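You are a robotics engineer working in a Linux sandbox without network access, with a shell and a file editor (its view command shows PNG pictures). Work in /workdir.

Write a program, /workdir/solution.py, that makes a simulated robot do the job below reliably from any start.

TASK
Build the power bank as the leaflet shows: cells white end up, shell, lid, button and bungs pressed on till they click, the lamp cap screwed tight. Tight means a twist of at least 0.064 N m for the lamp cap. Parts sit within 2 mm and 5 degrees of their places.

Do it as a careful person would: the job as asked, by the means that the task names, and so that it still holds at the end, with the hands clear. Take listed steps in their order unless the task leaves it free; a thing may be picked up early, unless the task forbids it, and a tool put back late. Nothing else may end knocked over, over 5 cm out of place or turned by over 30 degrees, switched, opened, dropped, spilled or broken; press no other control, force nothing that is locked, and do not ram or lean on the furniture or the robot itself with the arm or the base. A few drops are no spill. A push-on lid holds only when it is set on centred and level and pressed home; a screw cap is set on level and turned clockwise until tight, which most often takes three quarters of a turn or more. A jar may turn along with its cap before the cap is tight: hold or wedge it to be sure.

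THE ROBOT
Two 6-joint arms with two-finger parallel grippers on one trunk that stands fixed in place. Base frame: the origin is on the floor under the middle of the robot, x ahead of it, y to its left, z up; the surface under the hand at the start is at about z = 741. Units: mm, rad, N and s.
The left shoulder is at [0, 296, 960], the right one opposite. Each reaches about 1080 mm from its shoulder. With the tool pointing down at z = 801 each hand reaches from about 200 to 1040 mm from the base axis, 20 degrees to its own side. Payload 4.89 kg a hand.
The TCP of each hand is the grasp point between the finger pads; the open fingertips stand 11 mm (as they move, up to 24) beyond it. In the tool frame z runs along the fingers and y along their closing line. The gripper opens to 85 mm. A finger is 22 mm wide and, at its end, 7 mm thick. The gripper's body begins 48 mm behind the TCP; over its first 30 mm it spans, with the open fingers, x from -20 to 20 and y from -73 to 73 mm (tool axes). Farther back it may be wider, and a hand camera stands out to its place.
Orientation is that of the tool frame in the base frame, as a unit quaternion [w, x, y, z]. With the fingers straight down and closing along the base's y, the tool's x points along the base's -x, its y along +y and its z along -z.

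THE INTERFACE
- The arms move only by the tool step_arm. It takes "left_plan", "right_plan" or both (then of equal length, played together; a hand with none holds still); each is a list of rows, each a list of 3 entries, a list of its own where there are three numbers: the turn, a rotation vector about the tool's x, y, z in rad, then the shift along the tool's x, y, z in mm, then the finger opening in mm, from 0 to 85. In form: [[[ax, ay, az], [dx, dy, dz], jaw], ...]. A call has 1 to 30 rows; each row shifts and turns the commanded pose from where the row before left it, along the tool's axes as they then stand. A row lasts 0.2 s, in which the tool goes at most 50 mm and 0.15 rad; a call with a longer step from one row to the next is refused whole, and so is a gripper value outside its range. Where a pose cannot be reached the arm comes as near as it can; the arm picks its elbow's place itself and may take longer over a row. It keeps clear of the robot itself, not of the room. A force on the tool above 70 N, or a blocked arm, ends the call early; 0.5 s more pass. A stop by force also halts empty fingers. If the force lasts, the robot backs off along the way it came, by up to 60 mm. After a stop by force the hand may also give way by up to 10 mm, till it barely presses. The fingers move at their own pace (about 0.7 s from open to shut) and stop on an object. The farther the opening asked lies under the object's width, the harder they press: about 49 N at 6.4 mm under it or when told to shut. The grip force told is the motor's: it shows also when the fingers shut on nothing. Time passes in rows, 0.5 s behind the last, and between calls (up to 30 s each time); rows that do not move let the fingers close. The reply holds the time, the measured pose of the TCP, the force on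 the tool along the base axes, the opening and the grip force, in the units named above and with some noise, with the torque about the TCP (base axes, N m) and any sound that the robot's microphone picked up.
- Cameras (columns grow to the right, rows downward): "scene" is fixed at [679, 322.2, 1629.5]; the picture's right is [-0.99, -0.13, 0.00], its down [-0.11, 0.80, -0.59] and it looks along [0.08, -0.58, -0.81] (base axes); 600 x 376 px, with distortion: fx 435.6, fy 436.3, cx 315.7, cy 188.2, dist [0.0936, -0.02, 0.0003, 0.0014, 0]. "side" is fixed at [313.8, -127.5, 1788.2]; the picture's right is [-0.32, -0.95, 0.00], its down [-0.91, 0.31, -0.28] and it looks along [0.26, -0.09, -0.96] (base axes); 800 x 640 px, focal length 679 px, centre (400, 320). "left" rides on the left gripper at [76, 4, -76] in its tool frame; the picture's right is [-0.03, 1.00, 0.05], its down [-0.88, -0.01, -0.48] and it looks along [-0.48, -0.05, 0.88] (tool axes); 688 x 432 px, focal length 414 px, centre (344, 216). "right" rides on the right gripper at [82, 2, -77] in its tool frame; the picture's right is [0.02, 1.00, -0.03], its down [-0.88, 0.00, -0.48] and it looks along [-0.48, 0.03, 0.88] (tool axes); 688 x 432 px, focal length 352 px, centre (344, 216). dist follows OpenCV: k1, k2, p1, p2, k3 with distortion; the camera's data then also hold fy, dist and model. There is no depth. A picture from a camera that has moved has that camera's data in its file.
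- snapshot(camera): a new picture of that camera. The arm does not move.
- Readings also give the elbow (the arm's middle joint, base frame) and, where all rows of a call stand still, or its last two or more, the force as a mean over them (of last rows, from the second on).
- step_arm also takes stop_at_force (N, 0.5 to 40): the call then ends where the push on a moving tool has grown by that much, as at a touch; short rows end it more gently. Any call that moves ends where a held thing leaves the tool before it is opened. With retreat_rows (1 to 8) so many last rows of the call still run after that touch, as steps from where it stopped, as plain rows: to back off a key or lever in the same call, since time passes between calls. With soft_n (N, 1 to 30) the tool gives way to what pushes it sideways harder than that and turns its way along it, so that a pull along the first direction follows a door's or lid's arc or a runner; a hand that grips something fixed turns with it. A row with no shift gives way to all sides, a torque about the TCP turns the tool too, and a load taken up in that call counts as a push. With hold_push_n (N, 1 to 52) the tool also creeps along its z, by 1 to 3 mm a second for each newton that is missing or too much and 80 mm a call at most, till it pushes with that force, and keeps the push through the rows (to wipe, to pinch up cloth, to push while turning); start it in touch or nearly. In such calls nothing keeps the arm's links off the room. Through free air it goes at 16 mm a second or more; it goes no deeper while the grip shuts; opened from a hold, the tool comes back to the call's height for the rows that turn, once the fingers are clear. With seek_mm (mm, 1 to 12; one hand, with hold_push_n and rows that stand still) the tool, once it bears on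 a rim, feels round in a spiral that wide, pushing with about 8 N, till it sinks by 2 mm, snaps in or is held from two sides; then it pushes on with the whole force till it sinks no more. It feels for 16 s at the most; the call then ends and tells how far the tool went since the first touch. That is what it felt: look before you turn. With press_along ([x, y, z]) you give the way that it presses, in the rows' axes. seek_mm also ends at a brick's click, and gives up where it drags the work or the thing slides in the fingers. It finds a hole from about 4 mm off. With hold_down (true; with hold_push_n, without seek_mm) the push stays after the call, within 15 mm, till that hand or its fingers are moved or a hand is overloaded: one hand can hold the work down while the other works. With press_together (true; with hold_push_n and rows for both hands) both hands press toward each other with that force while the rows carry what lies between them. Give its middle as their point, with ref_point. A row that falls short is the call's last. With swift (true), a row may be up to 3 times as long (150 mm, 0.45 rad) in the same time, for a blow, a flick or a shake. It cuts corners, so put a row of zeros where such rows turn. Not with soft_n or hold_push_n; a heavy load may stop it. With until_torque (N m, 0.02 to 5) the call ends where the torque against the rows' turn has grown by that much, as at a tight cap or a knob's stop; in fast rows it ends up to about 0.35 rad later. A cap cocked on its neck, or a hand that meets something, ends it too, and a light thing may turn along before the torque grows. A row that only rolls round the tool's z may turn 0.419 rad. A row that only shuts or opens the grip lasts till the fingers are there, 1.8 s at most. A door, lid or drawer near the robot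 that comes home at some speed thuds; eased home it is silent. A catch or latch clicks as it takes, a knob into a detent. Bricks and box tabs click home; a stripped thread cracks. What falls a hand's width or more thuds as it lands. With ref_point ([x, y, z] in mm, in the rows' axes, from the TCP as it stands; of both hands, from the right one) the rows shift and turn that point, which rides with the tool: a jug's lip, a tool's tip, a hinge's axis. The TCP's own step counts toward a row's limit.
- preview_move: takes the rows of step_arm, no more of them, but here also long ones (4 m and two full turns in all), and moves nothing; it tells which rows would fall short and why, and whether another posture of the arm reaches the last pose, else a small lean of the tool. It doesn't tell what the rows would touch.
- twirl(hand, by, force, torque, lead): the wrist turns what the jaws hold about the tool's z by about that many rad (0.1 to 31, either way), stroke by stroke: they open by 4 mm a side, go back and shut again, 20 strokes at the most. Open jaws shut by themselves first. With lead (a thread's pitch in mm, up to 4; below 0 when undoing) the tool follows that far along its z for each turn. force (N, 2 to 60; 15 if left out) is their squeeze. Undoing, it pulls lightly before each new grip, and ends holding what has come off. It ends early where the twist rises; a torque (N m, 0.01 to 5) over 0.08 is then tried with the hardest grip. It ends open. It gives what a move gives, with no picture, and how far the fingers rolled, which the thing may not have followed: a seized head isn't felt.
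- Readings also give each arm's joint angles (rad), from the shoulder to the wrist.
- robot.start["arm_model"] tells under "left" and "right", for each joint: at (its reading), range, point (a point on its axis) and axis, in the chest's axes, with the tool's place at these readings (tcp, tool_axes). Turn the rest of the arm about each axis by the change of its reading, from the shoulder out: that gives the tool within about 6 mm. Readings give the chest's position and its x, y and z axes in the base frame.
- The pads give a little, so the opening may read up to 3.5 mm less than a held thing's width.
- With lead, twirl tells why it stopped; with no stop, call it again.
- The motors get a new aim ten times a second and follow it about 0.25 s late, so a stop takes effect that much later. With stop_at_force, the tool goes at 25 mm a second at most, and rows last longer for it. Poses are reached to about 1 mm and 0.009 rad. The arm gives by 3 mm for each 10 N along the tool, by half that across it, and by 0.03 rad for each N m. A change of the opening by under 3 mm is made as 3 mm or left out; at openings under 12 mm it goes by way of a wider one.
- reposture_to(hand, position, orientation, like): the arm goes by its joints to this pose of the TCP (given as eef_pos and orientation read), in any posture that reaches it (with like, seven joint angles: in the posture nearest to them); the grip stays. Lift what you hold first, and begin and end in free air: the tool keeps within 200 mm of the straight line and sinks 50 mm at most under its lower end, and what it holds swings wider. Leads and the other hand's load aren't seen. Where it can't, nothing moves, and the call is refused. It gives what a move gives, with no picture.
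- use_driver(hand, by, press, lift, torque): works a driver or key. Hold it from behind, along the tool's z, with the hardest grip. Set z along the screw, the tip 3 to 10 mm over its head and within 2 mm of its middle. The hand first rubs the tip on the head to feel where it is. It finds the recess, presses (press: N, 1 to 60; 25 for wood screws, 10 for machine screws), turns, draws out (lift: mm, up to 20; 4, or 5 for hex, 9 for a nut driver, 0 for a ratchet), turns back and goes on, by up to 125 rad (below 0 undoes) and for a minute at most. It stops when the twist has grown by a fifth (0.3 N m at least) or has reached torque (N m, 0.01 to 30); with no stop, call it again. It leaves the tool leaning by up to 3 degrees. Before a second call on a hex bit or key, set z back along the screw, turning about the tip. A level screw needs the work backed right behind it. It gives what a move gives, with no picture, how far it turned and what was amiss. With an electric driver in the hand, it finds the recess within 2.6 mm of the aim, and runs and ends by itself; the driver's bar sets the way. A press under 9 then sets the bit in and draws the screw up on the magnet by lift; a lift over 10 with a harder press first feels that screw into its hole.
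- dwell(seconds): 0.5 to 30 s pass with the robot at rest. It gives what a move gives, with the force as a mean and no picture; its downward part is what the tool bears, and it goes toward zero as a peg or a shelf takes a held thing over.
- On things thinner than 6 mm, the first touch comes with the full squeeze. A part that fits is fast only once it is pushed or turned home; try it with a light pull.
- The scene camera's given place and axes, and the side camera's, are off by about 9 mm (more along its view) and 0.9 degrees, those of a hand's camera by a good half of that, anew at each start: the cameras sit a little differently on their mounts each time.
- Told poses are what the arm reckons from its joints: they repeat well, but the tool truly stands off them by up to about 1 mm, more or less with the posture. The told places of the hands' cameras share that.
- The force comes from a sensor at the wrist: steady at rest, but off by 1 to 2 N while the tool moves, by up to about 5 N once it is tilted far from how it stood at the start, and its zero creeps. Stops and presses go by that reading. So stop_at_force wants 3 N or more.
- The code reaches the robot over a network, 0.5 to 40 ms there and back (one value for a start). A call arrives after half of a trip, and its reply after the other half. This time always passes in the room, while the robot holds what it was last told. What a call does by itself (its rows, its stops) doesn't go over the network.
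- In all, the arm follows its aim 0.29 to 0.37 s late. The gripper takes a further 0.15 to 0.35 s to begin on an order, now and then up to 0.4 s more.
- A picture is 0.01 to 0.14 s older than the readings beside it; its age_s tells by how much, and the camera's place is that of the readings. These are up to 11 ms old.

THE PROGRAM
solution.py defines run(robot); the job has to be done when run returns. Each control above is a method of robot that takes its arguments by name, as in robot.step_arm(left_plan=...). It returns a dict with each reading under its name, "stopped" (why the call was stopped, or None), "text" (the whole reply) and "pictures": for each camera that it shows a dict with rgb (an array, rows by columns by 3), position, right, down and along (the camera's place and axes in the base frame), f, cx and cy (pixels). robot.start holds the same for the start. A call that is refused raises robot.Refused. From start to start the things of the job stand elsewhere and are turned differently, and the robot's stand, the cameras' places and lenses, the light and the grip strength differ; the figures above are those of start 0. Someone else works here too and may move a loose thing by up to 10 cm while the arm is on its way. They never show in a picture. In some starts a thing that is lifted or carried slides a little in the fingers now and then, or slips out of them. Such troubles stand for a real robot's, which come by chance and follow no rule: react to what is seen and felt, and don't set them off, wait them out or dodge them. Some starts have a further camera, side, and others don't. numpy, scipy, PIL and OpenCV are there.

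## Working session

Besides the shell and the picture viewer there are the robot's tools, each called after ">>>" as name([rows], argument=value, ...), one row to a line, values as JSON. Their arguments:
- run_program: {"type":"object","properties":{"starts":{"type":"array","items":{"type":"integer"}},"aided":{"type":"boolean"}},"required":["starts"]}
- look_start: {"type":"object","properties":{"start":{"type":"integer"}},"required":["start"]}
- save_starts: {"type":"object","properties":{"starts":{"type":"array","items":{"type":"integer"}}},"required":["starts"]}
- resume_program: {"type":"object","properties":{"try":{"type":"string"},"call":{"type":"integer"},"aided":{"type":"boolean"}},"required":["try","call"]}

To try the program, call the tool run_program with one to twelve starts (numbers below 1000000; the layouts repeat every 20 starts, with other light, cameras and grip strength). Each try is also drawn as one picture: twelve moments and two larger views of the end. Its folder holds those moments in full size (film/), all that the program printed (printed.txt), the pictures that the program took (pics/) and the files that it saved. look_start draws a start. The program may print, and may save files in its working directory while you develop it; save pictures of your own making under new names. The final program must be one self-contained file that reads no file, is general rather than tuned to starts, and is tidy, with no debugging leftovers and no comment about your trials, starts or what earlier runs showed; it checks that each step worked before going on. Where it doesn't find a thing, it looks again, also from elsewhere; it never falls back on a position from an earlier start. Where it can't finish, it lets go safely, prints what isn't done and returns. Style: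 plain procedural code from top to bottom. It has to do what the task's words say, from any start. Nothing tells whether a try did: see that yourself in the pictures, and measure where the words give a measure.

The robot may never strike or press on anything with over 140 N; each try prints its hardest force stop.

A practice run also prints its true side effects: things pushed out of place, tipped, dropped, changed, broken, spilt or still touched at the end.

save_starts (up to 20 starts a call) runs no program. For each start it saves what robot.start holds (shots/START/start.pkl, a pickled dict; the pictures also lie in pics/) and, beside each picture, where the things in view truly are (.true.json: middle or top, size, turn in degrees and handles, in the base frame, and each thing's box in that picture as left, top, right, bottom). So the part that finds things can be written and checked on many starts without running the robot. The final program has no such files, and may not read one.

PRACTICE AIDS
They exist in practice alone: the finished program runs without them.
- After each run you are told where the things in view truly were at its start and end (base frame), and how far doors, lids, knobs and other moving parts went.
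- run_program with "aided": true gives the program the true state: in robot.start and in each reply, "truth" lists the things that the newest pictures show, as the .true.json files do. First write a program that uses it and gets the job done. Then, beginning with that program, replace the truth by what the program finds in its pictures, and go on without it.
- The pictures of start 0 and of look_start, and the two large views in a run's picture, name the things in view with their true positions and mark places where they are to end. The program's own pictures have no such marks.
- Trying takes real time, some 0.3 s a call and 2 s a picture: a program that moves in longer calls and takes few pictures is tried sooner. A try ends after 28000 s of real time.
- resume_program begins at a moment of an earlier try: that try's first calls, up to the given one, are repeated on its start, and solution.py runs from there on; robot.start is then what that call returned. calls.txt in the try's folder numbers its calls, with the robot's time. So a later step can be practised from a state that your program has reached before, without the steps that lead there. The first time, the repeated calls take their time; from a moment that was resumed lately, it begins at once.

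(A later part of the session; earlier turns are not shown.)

```bash
cd /workdir; cat dev/src/j_build.py
```

```text
# ---------------------------------------------------------------- building

def last_looks(hand):
    """Pictures of the part that the hand has just left."""
    return close_looks(hand, backed(STATE[hand]["aim"], 25))


def clicks():
    """How many more parts were heard to snap home than to pop off."""
    return len(STATE["sounds"]) - 2 * STATE["sounds"].count("pop")


def push_on(hand, kind, pose):
    """Pushes on a part's top with the fingertips."""
    hold = holds_of(kind, pose)[0]
    jaw = hold["width"] * STATE["scale"] - 8
    _, tool = access(hand, kind, pose, hold, STATE["things"])
    if tool is not None:
        tool[2, 3] = pose[2, 3] + hold["high"] * STATE["scale"] + tip_depth(jaw)
        travel(hand, backed(tool, 40), jaw)
        settle(hand, backed(tool, 12))
        glide(hand, backed(tool, -5), 1.2, stop_at_force=5)
        press(hand, PUSHES)
        glide(hand, backed(tool, 40), 9)


def reseat_case(hand, wanted):
    """Presses the lid down again if something popped, and fewer clicks than wanted have made up for it."""
    for lid in fitted("lid"):
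        if "pop" in STATE["sounds"] and clicks() < wanted:
            push_on(hand, "lid", lid["pose"])


def click_home(hand, kind, goal):
    """Presses the load on and lets go. If it has not clicked by then, the fingertips push on its top."""
    if clicks() < 1 and kind != "shell":        # held fast as it clicks, the shell would jerk the holder up
        press(hand, PUSHES[:-2])
    note("in", height_over(hand, goal))
    let_go(hand)
    for _ in range(2):
        reseat_case(hand, 1)
        if clicks() < 1:
            push_on(hand, kind, goal)
    reseat_case(hand, 1)
    if clicks() < 1:
        pose = seen_at(kind, last_looks(hand), goal)
        if pose is None or (pose - goal)[2, 3] > 1:
            lose(kind, goal, "did not click")
        print(f"the {kind} is seen to be down in its place, though no click was heard")


def twirl(hand, angle):
    """Turns the cap. Tells whether the wrist felt it go tight."""
    command(hand, "twirl", hand=hand, by=angle, force=25, torque=TWIST, lead=float(PITCH * np.sign(angle)))
    resync(hand)
    note("twirl", STATE["reply"]["fingers rolled"], STATE["reply"]["stopped"], STATE["sounds"])
    return "torque asked" in str(STATE["reply"]["stopped"])


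def screw_home(hand, goal):
    """Turns the cap from its place on the neck till it is tight and is seen to be down on the lid."""
    load, STATE[hand]["load"] = STATE[hand]["load"], None
    pose, home = goal, goal @ shift(0, 0, -THREAD * STATE["scale"])
    tight = False
    for _ in range(4):
        tool = shift(0, 0, (pose - goal)[2, 3]) @ goal @ load["hold"]["grip"]
        if length((told(hand) - tool)[:3, 3]) > 3:
            set_jaw(hand, jaw_for(load["hold"]))
            settle(hand, backed(tool, 20))
            glide(hand, tool, 4, stop_at_force=6)
        if tight:
            twirl(hand, -5.0)       # it went tight too soon, so it is turned back to find the thread
        tight = twirl(hand, 30.0)
        glide(hand, backed(STATE[hand]["aim"], 45), 9, jaw_for(load["hold"]))
        reseat_case(hand, 0)
        pose = seen_at("cap", last_looks(hand), shift(0, 0, 1) @ home)
        if pose is None:
            lose("cap", goal, "does not sit on its neck")
        if tight and (pose - home)[2, 3] < 1.4:
            return
    raise Stuck("the cap does not get tight")


def choose(kind, goal):
    """The loose part that is best to take, and the way to take it straight to the goal, if there is one."""
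    if not loose(kind):
        search(kind)
    if not loose(kind):
        raise Stuck(f"no loose {kind} is to be seen")
    likely = sorted(loose(kind), key=lambda thing: -thing["share"])[:PARTS[kind]["count"] - len(fitted(kind))]
    options = [(plan(thing, [(goal, 0)]), thing) for thing in likely]
    way, thing = min(options, key=lambda option: (not sits_at(kind, option[1]["pose"], goal), option[1]["askew"],
                                                  option[0]["cost"] if option[0] else np.inf))
    if way is None and kind == "divider" and thing["askew"]:        # either of its ends may go into the slot
        turned = end_for_end(kind, thing["pose"])
        way = plan(thing, [(goal, 0)], pose=turned)
        thing["pose"] = turned if way else thing["pose"]
    return thing, way


def lies_on_work(thing):
    """Whether a loose part has come down on the holder or on what is built on it, and not in a place of its own."""
    kind, pose = thing["kind"], thing["pose"]
    x, y, _ = apply(invert(fitted("holder")[0]["pose"]), middle_of(kind, pose)) / STATE["scale"]
    placed = any(sits_at(kind, pose, goal_of(step)) for step in STEPS if step["kind"] == kind)
    return abs(x) < 78 and abs(y) < 37 and not placed


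def make_way(thing):
    """Moves a loose part that keeps the hands from this one. Tells whether there was such a part."""
    middle = np.array([[*middle_of(thing["kind"], thing["pose"]), 70]])
    near = [other for kind in PARTS if kind not in CARDS for other in loose(kind)
            if other is not thing and things_gap(middle, [other]) < 0]
    return any(fetch(other) for other in sorted(near, key=lambda other: things_gap(middle, [other])))


def steps_left():
    done = [thing.get("step") for thing in STATE["things"]]
    return [step for step in STEPS if step not in done]


def check_plate(hand):
    """The shell's click can toss the plate off its pins, and then it has to be fitted again."""
    for plate in fitted("plate"):
        if seen_at("plate", last_looks(hand), plate["pose"], 0.6) is None:
            forget(plate)
            lose("plate", plate["pose"], "seems to have left its pins")


def check_divider(views):
    """A board that leant on the divider may have taken it along, and then that has to be looked for."""
    for divider in fitted("divider"):
        if max(coloured_share("divider", view, divider["pose"]) for view in views) < 0.1:
            print("the divider is no longer seen in its slot")
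            forget(divider)
            STATE["astray"]["divider"] = divider["pose"]


def leave(hand, kind, goal):
    """Lets go of a part that needs no press, and sees that it stays."""
    let_go(hand)
    views = last_looks(hand)
    if kind == "board":
        check_divider(views)
    if seen_at(kind, views, goal) is None:
        lose(kind, goal, "is not seen in its place")


def fit_next():
    """One go at the next step. Tells whether the part is now in place, not just brought nearer."""
    step = steps_left()[0]
    kind, goal = step["kind"], goal_of(step)
    thing, way = choose(kind, goal)
    if sits_at(kind, thing["pose"], goal) and not step["finish"]:
        thing.update(fitted=True, step=step)
        return True
    if any(fetch(other) for name in PARTS for other in loose(name) if other is not thing and lies_on_work(other)):
        return False
    awkward = way is None or kind not in CARDS and (thing["askew"] or way["cost"] > 7 and not thing["fetched"])
    if awkward and fetch(thing):
        return False
    if way is None and make_way(thing):
        return False
    if way is None:
        forget(thing)
        lose(kind, thing["pose"], "lies where no hand gets at it")
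    hand, goal = way["hand"], STATE[way["hand"]]["reckoning"] @ way["goal"]
    pick_up(thing, way)
    if not lower(hand, goal, step):
        raise Trouble(f"the {kind} does not go in")
    if step["finish"] == "screw":
        screw_home(hand, goal)
    elif step["finish"] == "click":
        click_home(hand, kind, goal)
        seen_at(kind, last_looks(hand), goal)  #DEV
    else:
        leave(hand, kind, goal)
    STATE["things"].append({"kind": kind, "pose": way["goal"], "fitted": True, "step": step})
    if kind == "shell":
        check_plate(hand)
    return True


def make_room():
    """Moves a part that the growing power bank would hem in. Tells whether there is none left."""
    case = [{"kind": step["kind"], "pose": goal_of(step)} for step in STEPS if step["finish"]]
    for thing in [thing for kind in SMALL + ("spacer", "plate", "lid") for thing in loose(kind)]:
        if things_gap(np.array([[*thing["pose"][:3, 3], 70]]), case) < 0:
            way = plan(thing, [(thing["pose"], 0)], True, among=STATE["things"] + case)
            if (way is None or way["cost"] > 12) and not thing["fetched"] and fetch(thing):
                return False
    return True


def clear_hand(hand):
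    """Puts back what the hand still holds, and draws it up."""
    arm = STATE[hand]
    if arm["load"]:
        glide(hand, raised(arm["aim"], arm["jaw"], load_balls(hand)), 5)
        set_down(hand, arm["load"]["origin"])
    if raised(arm["aim"], arm["jaw"])[2, 3] > arm["aim"][2, 3] + 1:
        glide(hand, raised(arm["aim"], arm["jaw"]), 15)


def persist(action):
    """Has go after go at something, tidying up in between. Tells whether it got done."""
    for hand in OTHER:
        STATE[hand]["shy"] = 0
    for attempt in range(GOES):
        try:
            for hand in OTHER if attempt else []:
                clear_hand(hand)
            mark()
            for kind in list(STATE["astray"]):
                search(kind)
            if action():
                return True
        except SETBACKS as trouble:
            print(trouble)
            note("TROUBLE", repr(trouble), STATE["reply"]["stopped"], STATE["reply"].get("heard"))
    return False


def retire(hand):
    """Leaves the hand empty and out of the way. A load that cannot be put back is set down where it is."""
    for attempt in range(2):
        try:
            if attempt and STATE[hand]["load"]:
                glide(hand, shift(0, 0, STATE["table"] - told(hand)[2, 3]) @ STATE[hand]["aim"], 3, stop_at_force=4)
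                let_go(hand)
            clear_hand(hand)
            return park(hand)
        except (*SETBACKS, Stuck) as trouble:
            print(trouble)


def run(robot):
    STATE.clear()
    STATE.update(robot=robot, reply=robot.start, table=741.0, scale=1.0, things=[], astray={}, stands=[], snags=[],
                 sounds=[], knocks=0, surveys=0)
    for hand in OTHER:
        STATE[hand] = read_arm(robot.start, hand)
        note_parked(hand)
    try:
        for hand in OTHER:
            park(hand)
        find_holder()
        find_parts()
        enlist_left()
        persist(make_room)
        while steps_left():
            if not persist(fit_next):
                raise Stuck(f"the {steps_left()[0]['kind']} could not be fitted")
    except (*SETBACKS, Stuck) as trouble:
        print(trouble)
    for hand in OTHER:
        retire(hand)
    undone = [step["kind"] for step in steps_left()]
    print("not fitted: " + ", ".join(undone) if undone else "the power bank is built")
```

```bash
cd /workdir; cat dev/src/i_carry.py; sed -n 1,30p dev/src/a_base.py
```

```text
# ---------------------------------------------------------------- picking up and setting down

def close_looks(hand, hover):
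    """Two pictures of what lies before the hand at this pose: one from the side, then one from there."""
    high = backed(hover, (raised(hover, 85) - hover)[2, 3] / -hover[2, 2])
    views = []
    for roll in sorted((1.3, -1.3, 0.7, -0.7), key=lambda roll: (-abs(roll), abs(roll_of(hand, hover) + roll))):
        side = raised(high @ spin(0, 0, roll), 85)
        if not views and room_gap(hand, side, 85) > 8:
            travel(hand, side, 85)
            views.append(snap(hand))
    travel(hand, hover, 85)
    return views + [snap(hand)]


def take_aim(thing, way):
    """Has a close look at a thing. Returns the tool's pose for the planned hold on it."""
    kind, hand = thing["kind"], way["hand"]
    take_turn(hand)
    STATE["snags"].append(way["take"])      # it stays listed if the hand does not get there
    views = close_looks(hand, backed(way["take"], LOOK_BACK))
    STATE["snags"].pop()
    slant_shows = thing["askew"] and kind not in ("button", "bung")
    pose, _ = refined(kind, views, thing["pose"], (10, 5, 3, 2), slant_shows)
    share = refined(kind, views[-1:], pose, (2,), slant_shows)[1]
    note(kind, hand, way["hold"]["tilt"], way["hold"]["aside"], "cost", way["cost"], "share", share, six(invert(thing["pose"]) @ pose), "z", pose[2, 3] - STATE["table"])
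    if share < (0.2 if thing["askew"] else 0.55 if kind in SMALL and thing["share"] < 1 else 0.35):
        forget(thing)
        lose(kind, thing["pose"], "is not where it was seen")
    pose = squared(kind, pose) if thing["askew"] else pose
    take = pose @ invert(thing["pose"]) @ way["take"]
    thing["pose"] = pose
    take_stock(views)
    if pads_apart(take, way["take"]) > 6:
        raise Trouble(f"the {kind} lies otherwise than it seemed")
    return take


def pick_up(thing, way):
    """Takes a thing in the planned way and lifts it."""
    kind, hand, hold = thing["kind"], way["hand"], way["hold"]
    take = take_aim(thing, way)
    width = hold["width"] * STATE["scale"]
    set_jaw(hand, jaw_for(hold))
    above = hand_gap(take, width, []) - 3
    thin = above < (4 if kind == "divider" else 0)      # then the fingertips have to press on the table
    again = any(length((snag - take)[:3, 3]) < 20 for snag in STATE["snags"])       # the hand's shadow may hide it here
    if settle(hand, backed(take, 30)) or glide(hand, shift(0, 0, 3 * thin) @ take, 4, stop_at_force=6):
        mishap = "could not be reached, as the fingers met something"
    elif not (thing["askew"] or again) and noted("last look", refined(kind, [snap(hand)], thing["pose"], (3, 2), kind in CARDS)[1]) < 0.18:
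        mishap = "is no longer between the fingers"
    else:
        if thin and glide(hand, shift(0, 0, -8) @ take, 0.8, stop_at_force=4):
            glide(hand, shift(0, 0, -6) @ STATE[hand]["aim"], 2)
        set_jaw(hand, width - hold["squeeze"])
        note("grip", opening(hand) - width, STATE["reply"][hand + "_force"])
        mishap = None if grips(hand, hold) and -3.5 < opening(hand) - width < 2.5 else "was not gripped as it should be"
    if mishap:
        STATE["snags"].append(take)
        set_jaw(hand, jaw_for(hold))
        glide(hand, backed(take, LOOK_BACK), 9)
        forget(thing)
        lose(kind, thing["pose"], mishap)
    if thin:
        take[2, 3] = told(hand)[2, 3] + max(above, 0)
    miss = invert(told(hand)) @ take
    grip = shift(miss[0, 3], 0, miss[2, 3]) @ spin(0, rotation_vector(miss)[1], 0) @ invert(hold["grip"])
    STATE[hand]["load"] = {
        "kind": kind, "hold": hold, "grip": grip, "taken": grip, "down": down_in_hand(hand), "askew": thing["askew"],
        "origin": take @ invert(hold["grip"]), "balls": np.insert(hull_of(kind), 3, 2.0, axis=1)}
    forget(thing)
    glide(hand, shift(0, 0, 25) @ take, 5)


def down_in_hand(hand):
    """The angle from the fingers' direction to straight down."""
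    return np.arctan2(*-STATE[hand]["aim"][2, [0, 2]])


def shell_slide(view, grip):
    """How far the shell has slid down. Its slant is fitted too, or its inner rim would pass for its outline."""
    loops = held_loops("shell")
    start = best_of([view], loops, [spin(0, swing, 0) @ grip @ shift(x, 0, -way) for x in range(-3, 4)
                                    for way in np.arange(-2, 20, 0.5) for swing in np.arange(-0.04, 0.041, 0.02)])
    pose, share, _, _ = fit([view], loops, start, np.eye(4), [3, 2, 5, 0.02, 0.05, 0.02], (6, 4, 2, 2))
    slide = (invert(pose) - invert(grip))[2, 3]
    note("shell slide", slide, share)
    return slide if slide > 2 and share > 0.4 else 0


def look_in_hand(hand, bumped):
    """Measures how far the load has slid between the pads and, if it may have been bumped, how far it has turned."""
    load = STATE[hand]["load"]
    kind, grip, card = load["kind"], load["grip"], load["kind"] in CARDS
    view, loops = {**snap(hand), "told": STATE[hand]["mount"]}, held_loops(kind)
    if kind == "shell" and not (load["hold"]["fetch"] or load["askew"]):
        load["grip"] = load["taken"] @ shift(0, 0, -shell_slide(view, load["taken"]))
        return
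    top = shift(*2 * middle_of(kind, STANDING))
    pivot = shift(*(grip @ top)[:3, 3]) if card else shift(0, 0, tip_depth(opening(hand)) - 8)
    downs = np.linspace(load["down"], down_in_hand(hand), 1 + int(15 * abs(load["down"] - down_in_hand(hand))))
    swings = np.arange(-0.1, 0.101, 0.01) if card else [0]
    swung = [pivot @ spin(0, swing, 0) @ invert(pivot) @ grip for swing in swings]
    axes, aside = pivot @ spin(0, downs.mean(), 0), 2.0 * (len(downs) > 1)
    slid, best = grip, 0.0
    for ways, doubt in ((np.arange(-2, 2.1, 0.5), 0), (np.arange(-14 * bumped, 20, 0.5), 0.08)):
        start = best_of([view], loops, [shift(*apply(spin(0, down, 0), [0, 0, way])) @ pose
                                        for way in ways for down in downs for pose in swung])
        pose, share, _, _ = fit([view], loops, start, axes, [aside, 0.3, 3, 0.003, 0.05 * card, 0.003], (4, 2, 2))
        if share - doubt > best:
            slid, best = pose, share
    turned, share, _, _ = fit([view], loops, slid, axes, [3, 0, 3, 0, 0.1, 0], (12, 6, 3, 2))
    if bumped and share > max(best + 0.25, 0.55) and kind not in SMALL:
        slid = turned
    risen = max(0, -(invert(axes) @ slid @ invert(load["taken"]) @ axes)[2, 3])
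    slid = shift(*risen * axes[:3, 2]) @ slid       # nothing slides upward
    if card and load["askew"]:                      # it may also have been taken with a twist
        slid = fit([view], loops, slid, slid @ top, [2, 0.3, 3, 0.003, 0.05, 0.05])[0]
    sights = unit(hull_of(kind, grip) - eye(view)[:3, 3])
    if card or length(np.cross(sights, hull_of(kind, slid) - hull_of(kind, grip))).max() > 1.7:
        load["grip"] = slid
    note("in hand", best, share, six(invert(axes) @ slid @ invert(grip) @ axes)[[0, 1, 2, 4]], "" if load["grip"] is grip or card else "SLID")


def holding_at(hand, pose):
    """The tool's pose that brings the load to this pose."""
    return pose @ invert(STATE[hand]["load"]["grip"])


def height_over(hand, goal):
    return (told_load(hand) - goal)[2, 3] / STATE["scale"]


def press(hand, forces):
    """Pushes straight down, harder and harder till a sound is heard, and eases off.

    The hand gives way sideways, since a slanting push would pry the case off the holder.
    """
    zero, heard, pushing = np.array(STATE["reply"][hand + "_force"]), len(STATE["sounds"]), 0
    for force in forces + (3,):
        if len(STATE["sounds"]) == heard or force < pushing:
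            aim = STATE[hand]["aim"]
            inward = unit((STATE[hand]["base"] - aim[:3, 3]) * [1, 1, 0])
            aside = SPLAY * (force - pushing) * inward + GIVE * (STATE["reply"][hand + "_force"] - zero) * [1, 1, 0]
            follow(hand, [shift(*aside * min(row / 3, 1)) @ aim for row in range(1, 7)],
                   hold_push_n=force, press_along=(-aim[2, :3]).tolist())
            pushing = force
            note("press", force, STATE["reply"][hand + "_force"], (told(hand) - aim)[:3, 3], STATE["sounds"])


def lower(hand, goal, step):
    """Lowers the load to a goal, feeling round for it if it stands up on something. Tells whether it went in.

    The shell is not lifted back through its first gate, as it might drag the spacer along.
    """
    gates = [gate * STATE["scale"] + 3 for gate in step["gates"]]
    STATE["sounds"] = []
    for tried, (x, y) in enumerate(PROBES + WIDE_PROBES * int(STATE[hand]["load"]["askew"])):
        if tried:
            glide(hand, shift(0, 0, max(8, gates[0] + 3 - (told_load(hand) - goal)[2, 3])) @ STATE[hand]["aim"], 5)
        if x == y == 0:
            if len(gates) == len(step["gates"]):
                travel(hand, raised(holding_at(hand, goal), STATE[hand]["jaw"], load_balls(hand)))
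            look_in_hand(hand, tried > 0)
        put = holding_at(hand, goal)
        across = unit(put[:3, 1] * [1, 1, 0])
        put = shift(*x * np.cross(across, [0, 0, -1]) + y * across) @ put
        for gate, end in zip(gates, gates[1:] + [-8]):
            settle(hand, shift(0, 0, gate) @ put)
            if glide(hand, shift(0, 0, end) @ put, 1.2, stop_at_force=step["push"]):
                break
            gates = gates[-1:]
        note("down", x, y, height_over(hand, goal), STATE["reply"].get("heard"))
        if STATE["sounds"] or height_over(hand, goal) < step["seated"]:
            return True
    return False


def let_go(hand):
    """Opens the fingers and draws them off the load."""
    load, STATE[hand]["load"] = STATE[hand]["load"], None
    set_jaw(hand, jaw_for(load["hold"]))
    glide(hand, backed(STATE[hand]["aim"], 45), 9)


def set_down(hand, goal):
    """Leaves the load at a place. A part that lay askew may settle otherwise, and is looked at anew."""
    kind, askew = STATE[hand]["load"]["kind"], STATE[hand]["load"]["askew"]
    down = lower(hand, goal, stage(kind, None, [20], 5, 4))
    let_go(hand)
    if down and not askew:
        add_loose(kind, goal, fetched=True)
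    else:
        STATE["astray"][kind] = goal


def releases(kind, place):
    """The poses from which a part settles into this place when it is let go, each with a cost."""
    poses = [(shift(0, 0, lift) @ place, lift) for lift in ((0, 4, 8) if kind in SMALL else (0,))]
    x, y, _ = hull_of(kind).max(0)
    for lean in PARTS[kind].get("leans", ()) if kind in CARDS or tilt_of(place) < 0.1 else ():
        corner, turn = ((0, y, 0), spin(0, 0, -lean)) if kind in CARDS else ((x, 0, 0), spin(0, lean, 0))
        edge = shift(*np.sign(lean) * np.array(corner))
        poses.append((place @ edge @ turn @ invert(edge), 10 * abs(lean)))
    return poses


def free_places(thing):
    """Poses for a thing where a fresh picture shows bare table before the holder, each with a cost."""
    kind, bench = thing["kind"], STATE["bench"]
    take_turn("right")
    view = look_at("right", apply(bench, [-60, -210, 0]), yaw_of(bench) + np.pi / 2, 0.25, 440)
    if view is None:
        return []
    image = np.log(cv2.GaussianBlur(view["rgb"], (0, 0), 1.2) + 25)
    bare = np.float32(cv2.morphologyEx(image, cv2.MORPH_GRADIENT, np.ones((3, 3))).max(2) < 0.06)
    paint(view, padded(thing, 6), bare, 1)
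    for other in STATE["things"]:
        if other is not thing:
            paint(view, padded(other, 0), bare, 0)
    x, y = np.meshgrid(np.arange(-460, 360, 2), np.arange(FRONT_Y, 0, 2))
    ground = apply(bench, np.stack([x, y, 0 * x], -1))
    clutter = 1 - sample(bare * view["free"], project(view, ground))
    rests = PARTS[kind]["rests"][:None if thing["askew"] or tilt_of(thing["pose"]) > 0.5 else 1]
    places = []
    for rest in rests:
        for yaw in (0,) if PARTS[kind]["turns"] is ALL_ROUND and not thing["askew"] else ALL_ROUND[::2]:
            outline = apply(spin(0, 0, yaw), rectangle(*np.ptp(hull_of(kind, rest), axis=0)[:2] + 48, 0))
            foot = cv2.fillConvexPoly(np.zeros((131, 131), np.float32), np.int32(outline[:, :2] / 2 + 65.5), 1)
            costs = 200 * cv2.filter2D(clutter, -1, foot / foot.sum()) + np.hypot(x + 80, y + 200) / 200
            costs[(y + outline[:, 1].min() < FRONT_Y + 30) | (abs(x + 50) > 270)] = np.inf
            for _ in range(4):
                best = np.unravel_index(costs.argmin(), costs.shape)
                if costs[best] < 15:
                    places.append((resting(kind, rest, ground[best], yaw_of(bench) + yaw), costs[best]))
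                costs[np.hypot(x - x[best], y - y[best]) < 70] = np.inf
    note("free", len(places), np.sort([cost for _, cost in places])[:12:3])
    return sorted(places, key=lambda place: place[1])


def fetch(thing):
    """Stands a thing on a free place, or else lays it so that this can be done next. Tells whether a hand got at it."""
    places = free_places(thing)
    goals = [[(pose, cost + more) for pose, more in releases(thing["kind"], place)[:None if thing["askew"] else 1]]
             for place, cost in places]
    standing = [goal for group in goals if tilt_of(group[0][0]) < 0.1 for goal in group]
    lying = [group for group in goals if tilt_of(group[0][0]) >= 0.1]
    way, onward = plan(thing, standing, True), standing + [(slot, 0) for slot in slots_of(thing["kind"])]
    for group in lying:
        if way is None or way["cost"] > 40:
            halfway = plan(thing, group, True)
            if halfway and halfway["cost"] < 25 and plan(thing, onward, bool(standing), group[0][0]):
                way = halfway
    way = way or plan(thing, sum(lying, []), True)
    if way is None and thing["askew"]:
        as_it_lies = spin(*rotation_vector(thing["pose"]))
        way = plan(thing, [(resting(thing["kind"], as_it_lies, middle_of(thing["kind"], place), yaw), cost)
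                           for place, cost in places[:2] for yaw in ALL_ROUND[::2]], True)
    if way:
        pick_up(thing, way)
        set_down(way["hand"], way["goal"])
    return way is not None


"""Builds the power bank on the cell holder that sits in the jig.

Poses are 4 x 4 matrices in mm. The sizes of parts are nominal and grow with the
kit's scale, which is measured on the holder. A part's origin is the middle of
its foot. The bench frame lies on the table under the holder, x to the right and
y away from the robot.
"""
import re

import cv2
import numpy as np
from scipy.optimize import least_squares, minimize
from scipy.spatial.transform import Rotation

STATE = {}


class Trouble(Exception):
    """A step did not go as it should, and may be tried again."""


class Stuck(Exception):
    """The job cannot be finished."""


SETBACKS = (Trouble, ArithmeticError, LookupError, ValueError, cv2.error)       # a poor picture can upset the sums


# ---------------------------------------------------------------- geometry
```

```bash
cd /workdir; cat dev/src/b_parts.py
```

```text
# ---------------------------------------------------------------- the parts

def trace(points, colour, sign=1, **more):
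    """A convex outline; sign tells whether its inside is higher (1) or lower (-1) in that channel.

    It shows from above (facing 1, as flat ones do unless told otherwise), from below (-1) or from all sides (0);
    axis tells which way counts as up for that. Only what lies lower than upto is used.
    """
    return {"points": points, "channel": colour, "sign": sign, "facing": int(np.ptp(points[:, 2]) == 0),
            "axis": 2, "upto": np.inf, **more}


def solid(size_x, size_y, low, high, x=0.0, y=0.0, radius=0.0):
    """An upright block with rounded corners."""
    return x, y, (low + high) / 2, size_x / 2, size_y / 2, (high - low) / 2, radius


def post(radius, low, high, x=0.0, y=0.0):
    return solid(2 * radius, 2 * radius, low, high, x, y, radius)


STEEP, FLAT = (0, -.2, .25), (.5, .75, -.45, 1.0)      # tilts of the tool; those above 0 lift the camera


def pinch(width, low, high, points=((0, 0),), yaws=(0,), tilts=STEEP + FLAT[:2], asides=(0,), cost=0, **more):
    """Places for the pads, which reach down to low on faces that end at high.

    spare: how much wider the fingers open; squeeze: how much narrower they shut;
    fetch: it serves only to bring the part nearer; frame: the part is turned by this first.
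    """
    return [{"width": width, "low": low, "high": high, "point": point, "yaw": yaw, "tilt": tilt, "aside": aside,
             "cost": cost + 8 * abs(tilt) + 0.1 * abs(aside), "spare": 12, "squeeze": 20, "fetch": False,
             "frame": np.eye(4), **more} for point in points for yaw in yaws for tilt in tilts for aside in asides]


CELL_GRID = [(x, y) for x in (-37.5, -12.5, 12.5, 37.5) for y in (-13, 13)]
CELLS_X = -17.25        # the middle of the cells on the holder, whose origin is level with its sockets' floors
HOLDER_TOP = 12.1
NECK_X = -42.2          # the lamp's neck on the lid
STANDING = np.eye(4)
ON_END, ON_SIDE = spin(0, np.pi / 2, 0), spin(-np.pi / 2, 0, 0)
BOTH_WAYS, ACROSS, ALL_ROUND = (0, np.pi), (np.pi / 2, -np.pi / 2), np.arange(24) * np.pi / 12
CARDS, SMALL = ("divider", "board"), ("button", "cap", "bung")
WARM = ("divider", "plate", "button", "bung")       # their colours may pass for each other
PORTS = [trace(rectangle(4.8, 12, 73, 0, y), "grey", -1, round=1) for y in (-12, 12)]
BOARD_EDGES = [trace(box(1.6, 41.5, 0, 66), "green", round=2, upto=56)] + [
    trace(body, "green", -1, round=1, facing=side, axis=0, upto=58.1) for side in (-1, 1)
    for body in (box(3, 12, 26, 38, 2.3 * side), *[box(2.7, 14, 58, 73, 2.15 * side, y) for y in (-12, 12)])]
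POCKETS = [trace(circle(10.4, 0, x, y), "grey", -1, facing=-1) for x, y in CELL_GRID]
HOLLOW = [trace(circle(13.9, 0), "grey", facing=-1), trace(circle(9.6, 0), "grey", -1, facing=-1)]
SLANTS, LEANS = (-1.1, -.9, -.7, .7, .9, 1.1), (-1.3, -1.1, -.5, .5, 1.1, 1.3)

# count: how many the power bank takes; hull: the body as it shows; solids: the room it takes up;
# turns: the turns that leave it the same; colour: its paint; coat: the painted bodies, if not the hull;
# sought: the ways of lying in which the paint finds it at a glance; rests: how it may be laid on the table;
# leans: the slants from which it tips back onto its foot, or a card onto its face;
# loops: the outlines that show on it as it stands; held: those that show elsewhere, if they differ;
# ends: a channel, places high and low in it that tell its ends apart, and the way they face; holds: where to take it.
PARTS = {
    "holder": {
        "count": 1, "hull": box(135.6, 50, 0, HOLDER_TOP), "turns": (0,),
        "solids": [solid(135.6, 50, 0, HOLDER_TOP), solid(156, 74, -12, 4), solid(200, 22, -12, -2)],
        "loops": [trace(circle(6.05, 0, x + CELLS_X, y), "grey", well=(HOLDER_TOP, 8.6)) for x, y in CELL_GRID]},
    "shell": {
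        "count": 1, "hull": box(141, 55, 0, 80), "turns": BOTH_WAYS,
        "colour": "teal", "sought": [STANDING, ON_SIDE], "rests": [STANDING, ON_SIDE],
        "solids": [solid(141, 2, 0, 80, 0, y) for y in (-26.5, 26.5)] + [solid(2, 55, 0, 80, x) for x in (-69.5, 69.5)],
        "loops": [trace(box(141, 55, 0, 80), "teal")],
        "holds": pinch(55, 60, 80)
        + [way for rim, frame in ((80, STANDING), (0, DOWN)) for depth, cost in ((22, 0), (13, 4))
           for way in pinch(2, rim - depth, rim, [(69.5, 0)], ACROSS, SLANTS, (0, -5, 5), cost,
                            spare=16, fetch=True, frame=frame)]
        + [way for side in (-1, 1) for way in pinch(80, 5, 27.5, [(x, 40 * side) for x in (0, -40, 40)], BOTH_WAYS,
                                                    fetch=True, frame=spin(-side * np.pi / 2, 0, 0))]
        + pinch(55, 60, 80, [(-45, 0), (45, 0)], cost=3, fetch=True)},
    "lid": {
        "count": 1, "hull": box(141, 55.5, 6, 11.5), "turns": (0,),
        "colour": "black", "coat": [box(140, 54.5, 1, 11.5)], "rests": [STANDING, DOWN], "leans": LEANS,
        "solids": [solid(141, 55.5, 0, 11.5), post(8.5, 11, 17, NECK_X), post(2.5, 11, 17, 4.5)],
        "loops": [trace(box(141, 55.5, 6, 11.5), "grey", -1, round=4, facing=1),
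                  trace(circle(8.45, 17, NECK_X), "grey"),
                  trace(np.r_[box(141, 55.5, 6, 11.5), rectangle(136, 50.5, 0)], "grey", -1, round=4, facing=-1)],
        "ends": ("grey", circle(5.5, 17, NECK_X), circle(19, 11.5, NECK_X), 1),
        "holds": pinch(55, 6, 11.5, yaws=BOTH_WAYS)
        + pinch(55, 4, 11.5, [(-40, 0), (40, 0)], BOTH_WAYS, cost=3, fetch=True)
        + pinch(16.9, 12.8, 17, [(NECK_X, 0)], ACROSS, STEEP, cost=10, fetch=True)},
    "spacer": {
        "count": 1, "hull": box(99.2, 49.3, 0, 10), "turns": BOTH_WAYS, "rests": [STANDING, DOWN], "leans": LEANS,
        "solids": [solid(99.2, 49.3, 0, 10), post(2, 10, 16, -25), post(2, 10, 16, 25)],
        "loops": POCKETS + [trace(circle(5.45, 10, x, y), "grey", -1) for x, y in CELL_GRID],
        "held": POCKETS + [trace(circle(5.45, 10, x, y), "grey", 0) for x, y in CELL_GRID]
        + [trace(box(99, 49, 0, 10), "grey", 0, round=4)],
        "ends": ("grey", circle(3, 0), circle(8, 0, 12.5, 13), -1),
        "holds": pinch(49, 2.5, 10) + pinch(49, 2.5, 10, [(-30, 0), (30, 0)], cost=3, fetch=True)
        + pinch(54, 11.5, 16, yaws=ACROSS[:1], cost=8, squeeze=4, fetch=True)},
    "plate": {
        "count": 1, "hull": np.vstack([box(91.3, 39.7, 0, 1.7), box(21.6, 13.7, 2, 9.9)]), "turns": BOTH_WAYS,
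        "colour": "orange", "coat": [box(91.3, 39.7, 0, 1.7)], "sought": [STANDING],
        "rests": [STANDING, DOWN], "leans": LEANS,
        "solids": [solid(91.3, 39.7, 0, 1.7), solid(21.6, 13.7, 0, 10)],
        "loops": [trace(box(91.3, 39.7, 0, 1.7), "warm", round=4),
                  trace(box(21.6, 13.7, 2, 9.9), "lemon", round=2, facing=1)],
        "ends": ("lemon", circle(4, 9.9), circle(4, 1.7, 36), 1),
        "holds": pinch(14, 3.8, 10) + pinch(21.8, 3.8, 10, yaws=ACROSS[:1], cost=2)
        + pinch(39.7, 0, 1.7, [(-34, 0), (0, 0), (34, 0)], tilts=(0,), cost=12, squeeze=4, fetch=True)},
    "cell": {
        "count": 8, "hull": drum(9, 0, 65), "turns": ALL_ROUND, "colour": "purple", "rests": [STANDING, ON_END],
        "solids": [post(9, 0, 65)],
        "loops": [trace(drum(9, 0.5, 64), "purple"), trace(circle(7.15, 64), "grey")],
        "ends": ("grey", circle(5.4, 64), circle(1.2, 64.5), 1),
        "holds": pinch(18, 46, 64, asides=(0, -5.5, 5.5), spare=9)
        + pinch(18, 26, 40, tilts=(0,), cost=5, spare=9, fetch=True)
        + pinch(65, -5, 5, [(0, 32.5)], BOTH_WAYS, asides=(0, -6, 6), cost=5, fetch=True, frame=ON_SIDE)},
    "divider": {
        "count": 1, "hull": box(1.8, 42, 0, 62), "turns": BOTH_WAYS,
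        "colour": "red", "sought": [STANDING], "rests": [ON_END], "leans": (-.9, -.5, .5, .9),
        "solids": [solid(1.8, 42, 0, 62)],
        "loops": [trace(box(1.8, 42, 0, 62), "red")],
        "holds": pinch(42, 42, 62, asides=(0, -4, 4), squeeze=2.5)
        + pinch(42, 10, 30, tilts=(0,), cost=5, squeeze=2.5, fetch=True)
        + pinch(62, -5, 5, [(0, 31)], tilts=(0,), cost=8, squeeze=2.5, fetch=True, frame=ON_SIDE)},
    "board": {
        "count": 1, "hull": box(7, 42, 0, 73), "turns": BOTH_WAYS,
        "colour": "green", "coat": [box(1.6, 41.6, 0, 66)], "rests": [ON_END], "leans": (-.9, -.5, .5, .9),
        "solids": [solid(7, 42, 0, 73)],
        "loops": PORTS, "held": PORTS + BOARD_EDGES,
        "ends": ("green", box(0, 24, 1, 3), box(0, 24, 63, 65), 0),
        "holds": pinch(41.6, 46, 66) + pinch(41.6, 10, 30, tilts=(0,), cost=5, fetch=True)
        + pinch(73, -5, 5, [(0, 36.5)], tilts=(0,), cost=8, fetch=True, frame=ON_SIDE)},
    "cap": {
        "count": 1, "hull": drum(14, 0, 11), "turns": ALL_ROUND, "rests": [STANDING, ON_END], "leans": (.4, .7),
        "solids": [post(14, 0, 15)],
        "loops": HOLLOW + [trace(circle(13.9, 11), "grey")],
        "held": HOLLOW + [trace(np.r_[drum(13.9, 0, 11), circle(5, 14.4)], "grey", 0),
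                          trace(circle(13.9, 11), "grey", 0)],
        "ends": ("grey", circle(11.5, 0), circle(6, 0), -1),
        "holds": pinch(27.7, 3.5, 11, tilts=(0,)) + pinch(27.7, 2.5, 11, tilts=STEEP + FLAT, fetch=True)},
    "button": {
        "count": 1, "hull": drum(7.15, 0, 9.6), "turns": ALL_ROUND,
        "colour": "orange", "sought": [STANDING], "rests": [STANDING, ON_END], "leans": (.3, .55),
        "solids": [post(7.15, 0, 9.6)],
        "loops": [trace(drum(7.15, 0, 9.6), "warm")],
        "ends": ("grey", circle(5.4, 0), circle(1, 0), -1),
        "holds": pinch(14.8, 3, 9.6, tilts=STEEP)
        + pinch(14.8, 2, 7.6, tilts=STEEP + FLAT, asides=(0, -5, 5), fetch=True)},
    "bung": {
        "count": 2, "hull": box(12, 18, 4.8, 12.8), "turns": BOTH_WAYS,
        "colour": "yellow", "coat": [box(11.6, 17.4, 4.8, 12.8), box(5.5, 12, 0, 4.8)],
        "sought": [STANDING], "rests": [STANDING, ON_END, ON_SIDE],
        "solids": [solid(11.6, 17.4, 0, 12.8, radius=1.5)],
        "loops": [trace(box(11.6, 17.4, 5.1, 12.6), "warm", round=2)],
        "holds": pinch(11.4, 6.5, 12.8, yaws=ACROSS[:1], tilts=STEEP, asides=(0, -3, 3))
        + [way for width, yaw, cost in ((11.4, np.pi / 2, 0), (17.4, 0, 0), (19.8, .58, 5), (19.8, -.58, 5))
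           for way in pinch(width, 4, 12.8, yaws=(yaw,), tilts=STEEP + FLAT, cost=cost, fetch=True)]},
}


def stage(kind, place, gates, seated, push, finish=None):
    """A part's place on the holder; how far above it the part has to be well aimed, and lies when it has gone in;
    the force that guides it in; how it is made fast."""
    return {"kind": kind, "place": place, "gates": gates, "seated": seated, "push": push, "finish": finish}


GOES = 16               # how often a step is tried
PROBES = ((0, 0), (0, 0), (0, 1), (0, -1), (1, 0), (-1, 0), (0, 0), (1, 1), (-1, -1), (1, -1), (-1, 1),
          (2.2, 0), (-2.2, 0), (0, 2.2), (0, -2.2))
WIDE_PROBES = ((3.4, 0), (-3.4, 0), (4.6, 0), (-4.6, 0))     # a card that lay flat is held less exactly
PUSHES = (14, 22, 28, 34, 40, 46, 52)       # N; the last two are more than a grip holds
TWIST = 0.16            # N m; well over what the cap needs, as the wrist's reading is noisy
THREAD = 3.2            # how far the cap sinks as it is screwed on
PITCH = 1.0
STEPS = [stage("cell", (x + CELLS_X, y, 0), [HOLDER_TOP], 4, 10) for x, y in CELL_GRID] + [
    stage("divider", (38, 0, 0), [HOLDER_TOP], 4, 5),
    stage("board", (56, 0, 0), [HOLDER_TOP], 4, 8),
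    stage("spacer", (CELLS_X, 0, 57), [8], 2.5, 8),
    stage("plate", (CELLS_X, 0, 67), [6], 2.5, 6),
    stage("shell", (0, 0, 0), [74, 17], 5, 10, "click"),
    stage("lid", (0.2, 0, 74), [6], 3.5, 8, "click"),
    stage("button", (4.7, 0, 86), [4.5], 2.8, 4, "click"),
    stage("cap", (NECK_X + 0.3, 0, 89.5), [1.5], 1, 3, "screw"),
    stage("bung", (56, -12, 81.7), [5], 7, 4, "click"),
    stage("bung", (56, 12, 81.7), [5], 7, 4, "click")]
```

View /workdir/runs/085_start304/pics/728_right.png

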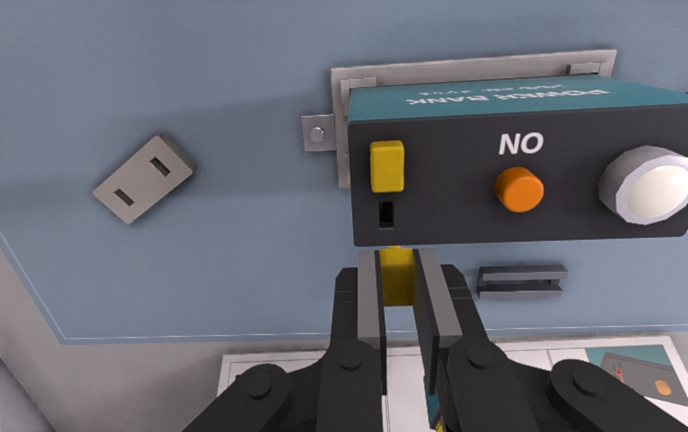

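```bash
cd /workdir/dev; python3 - <<'E'
import cv2,glob,numpy as np
d='/workdir/runs/085_start304'
f=cv2.imread(d+'/film.png'); print(f.shape, sorted(glob.glob(d+'/film/*.png'))[-4:])
cv2.imwrite('v2.png',cv2.resize(f[600:],None,fx=1.5,fy=1.5,interpolation=cv2.INTER_CUBIC))
E
tail -22 /workdir/runs/085_start304/calls.txt | cut -c1-220; cd /workdir; cmp dev/sol_085.py solution.py && echo same
```

```text
(1000, 1280, 3) ['/workdir/runs/085_start304/film/08_752s.png', '/workdir/runs/085_start304/film/09_879s.png', '/workdir/runs/085_start304/film/10_1060s.png', '/workdir/runs/085_start304/film/11_1190s.png']
666 1158.4 s step_arm
667 1160.6 s step_arm
668 1160.6 s snapshot
669 1162.0 s step_arm
670 1163.7 s step_arm
671 1167.7 s step_arm
672 1167.7 s snapshot
673 1169.8 s step_arm
674 1170.6 s step_arm
675 1171.5 s step_arm
676 1172.3 s step_arm
677 1173.1 s step_arm
678 1173.9 s step_arm
679 1174.7 s step_arm
680 1175.5 s step_arm
681 1177.1 s step_arm
682 1179.0 s step_arm
683 1180.8 s step_arm
684 1182.6 s step_arm
685 1183.8 s step_arm
686 1185.4 s step_arm
687 1190.1 s step_arm
same
```

View /workdir/dev/v2.png

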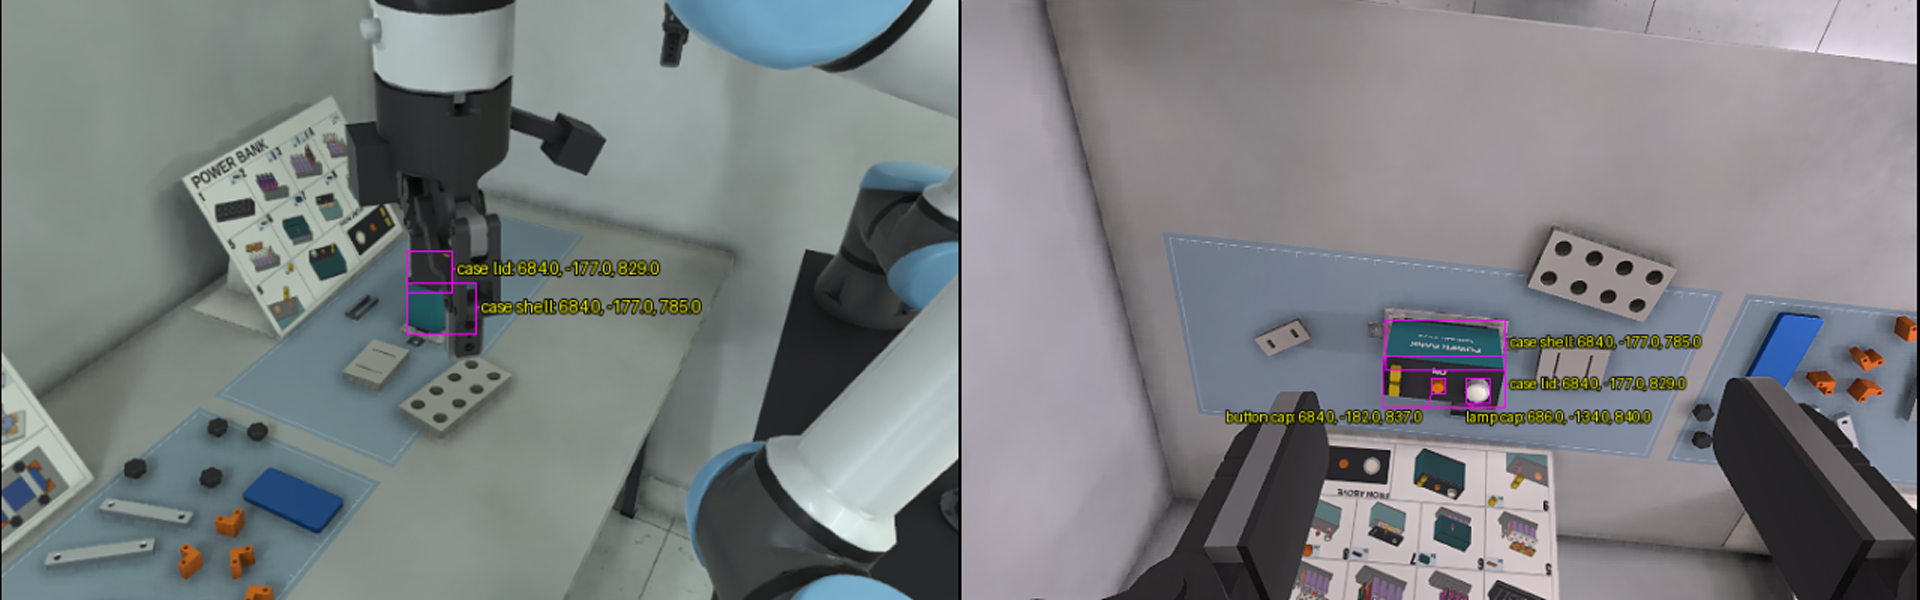

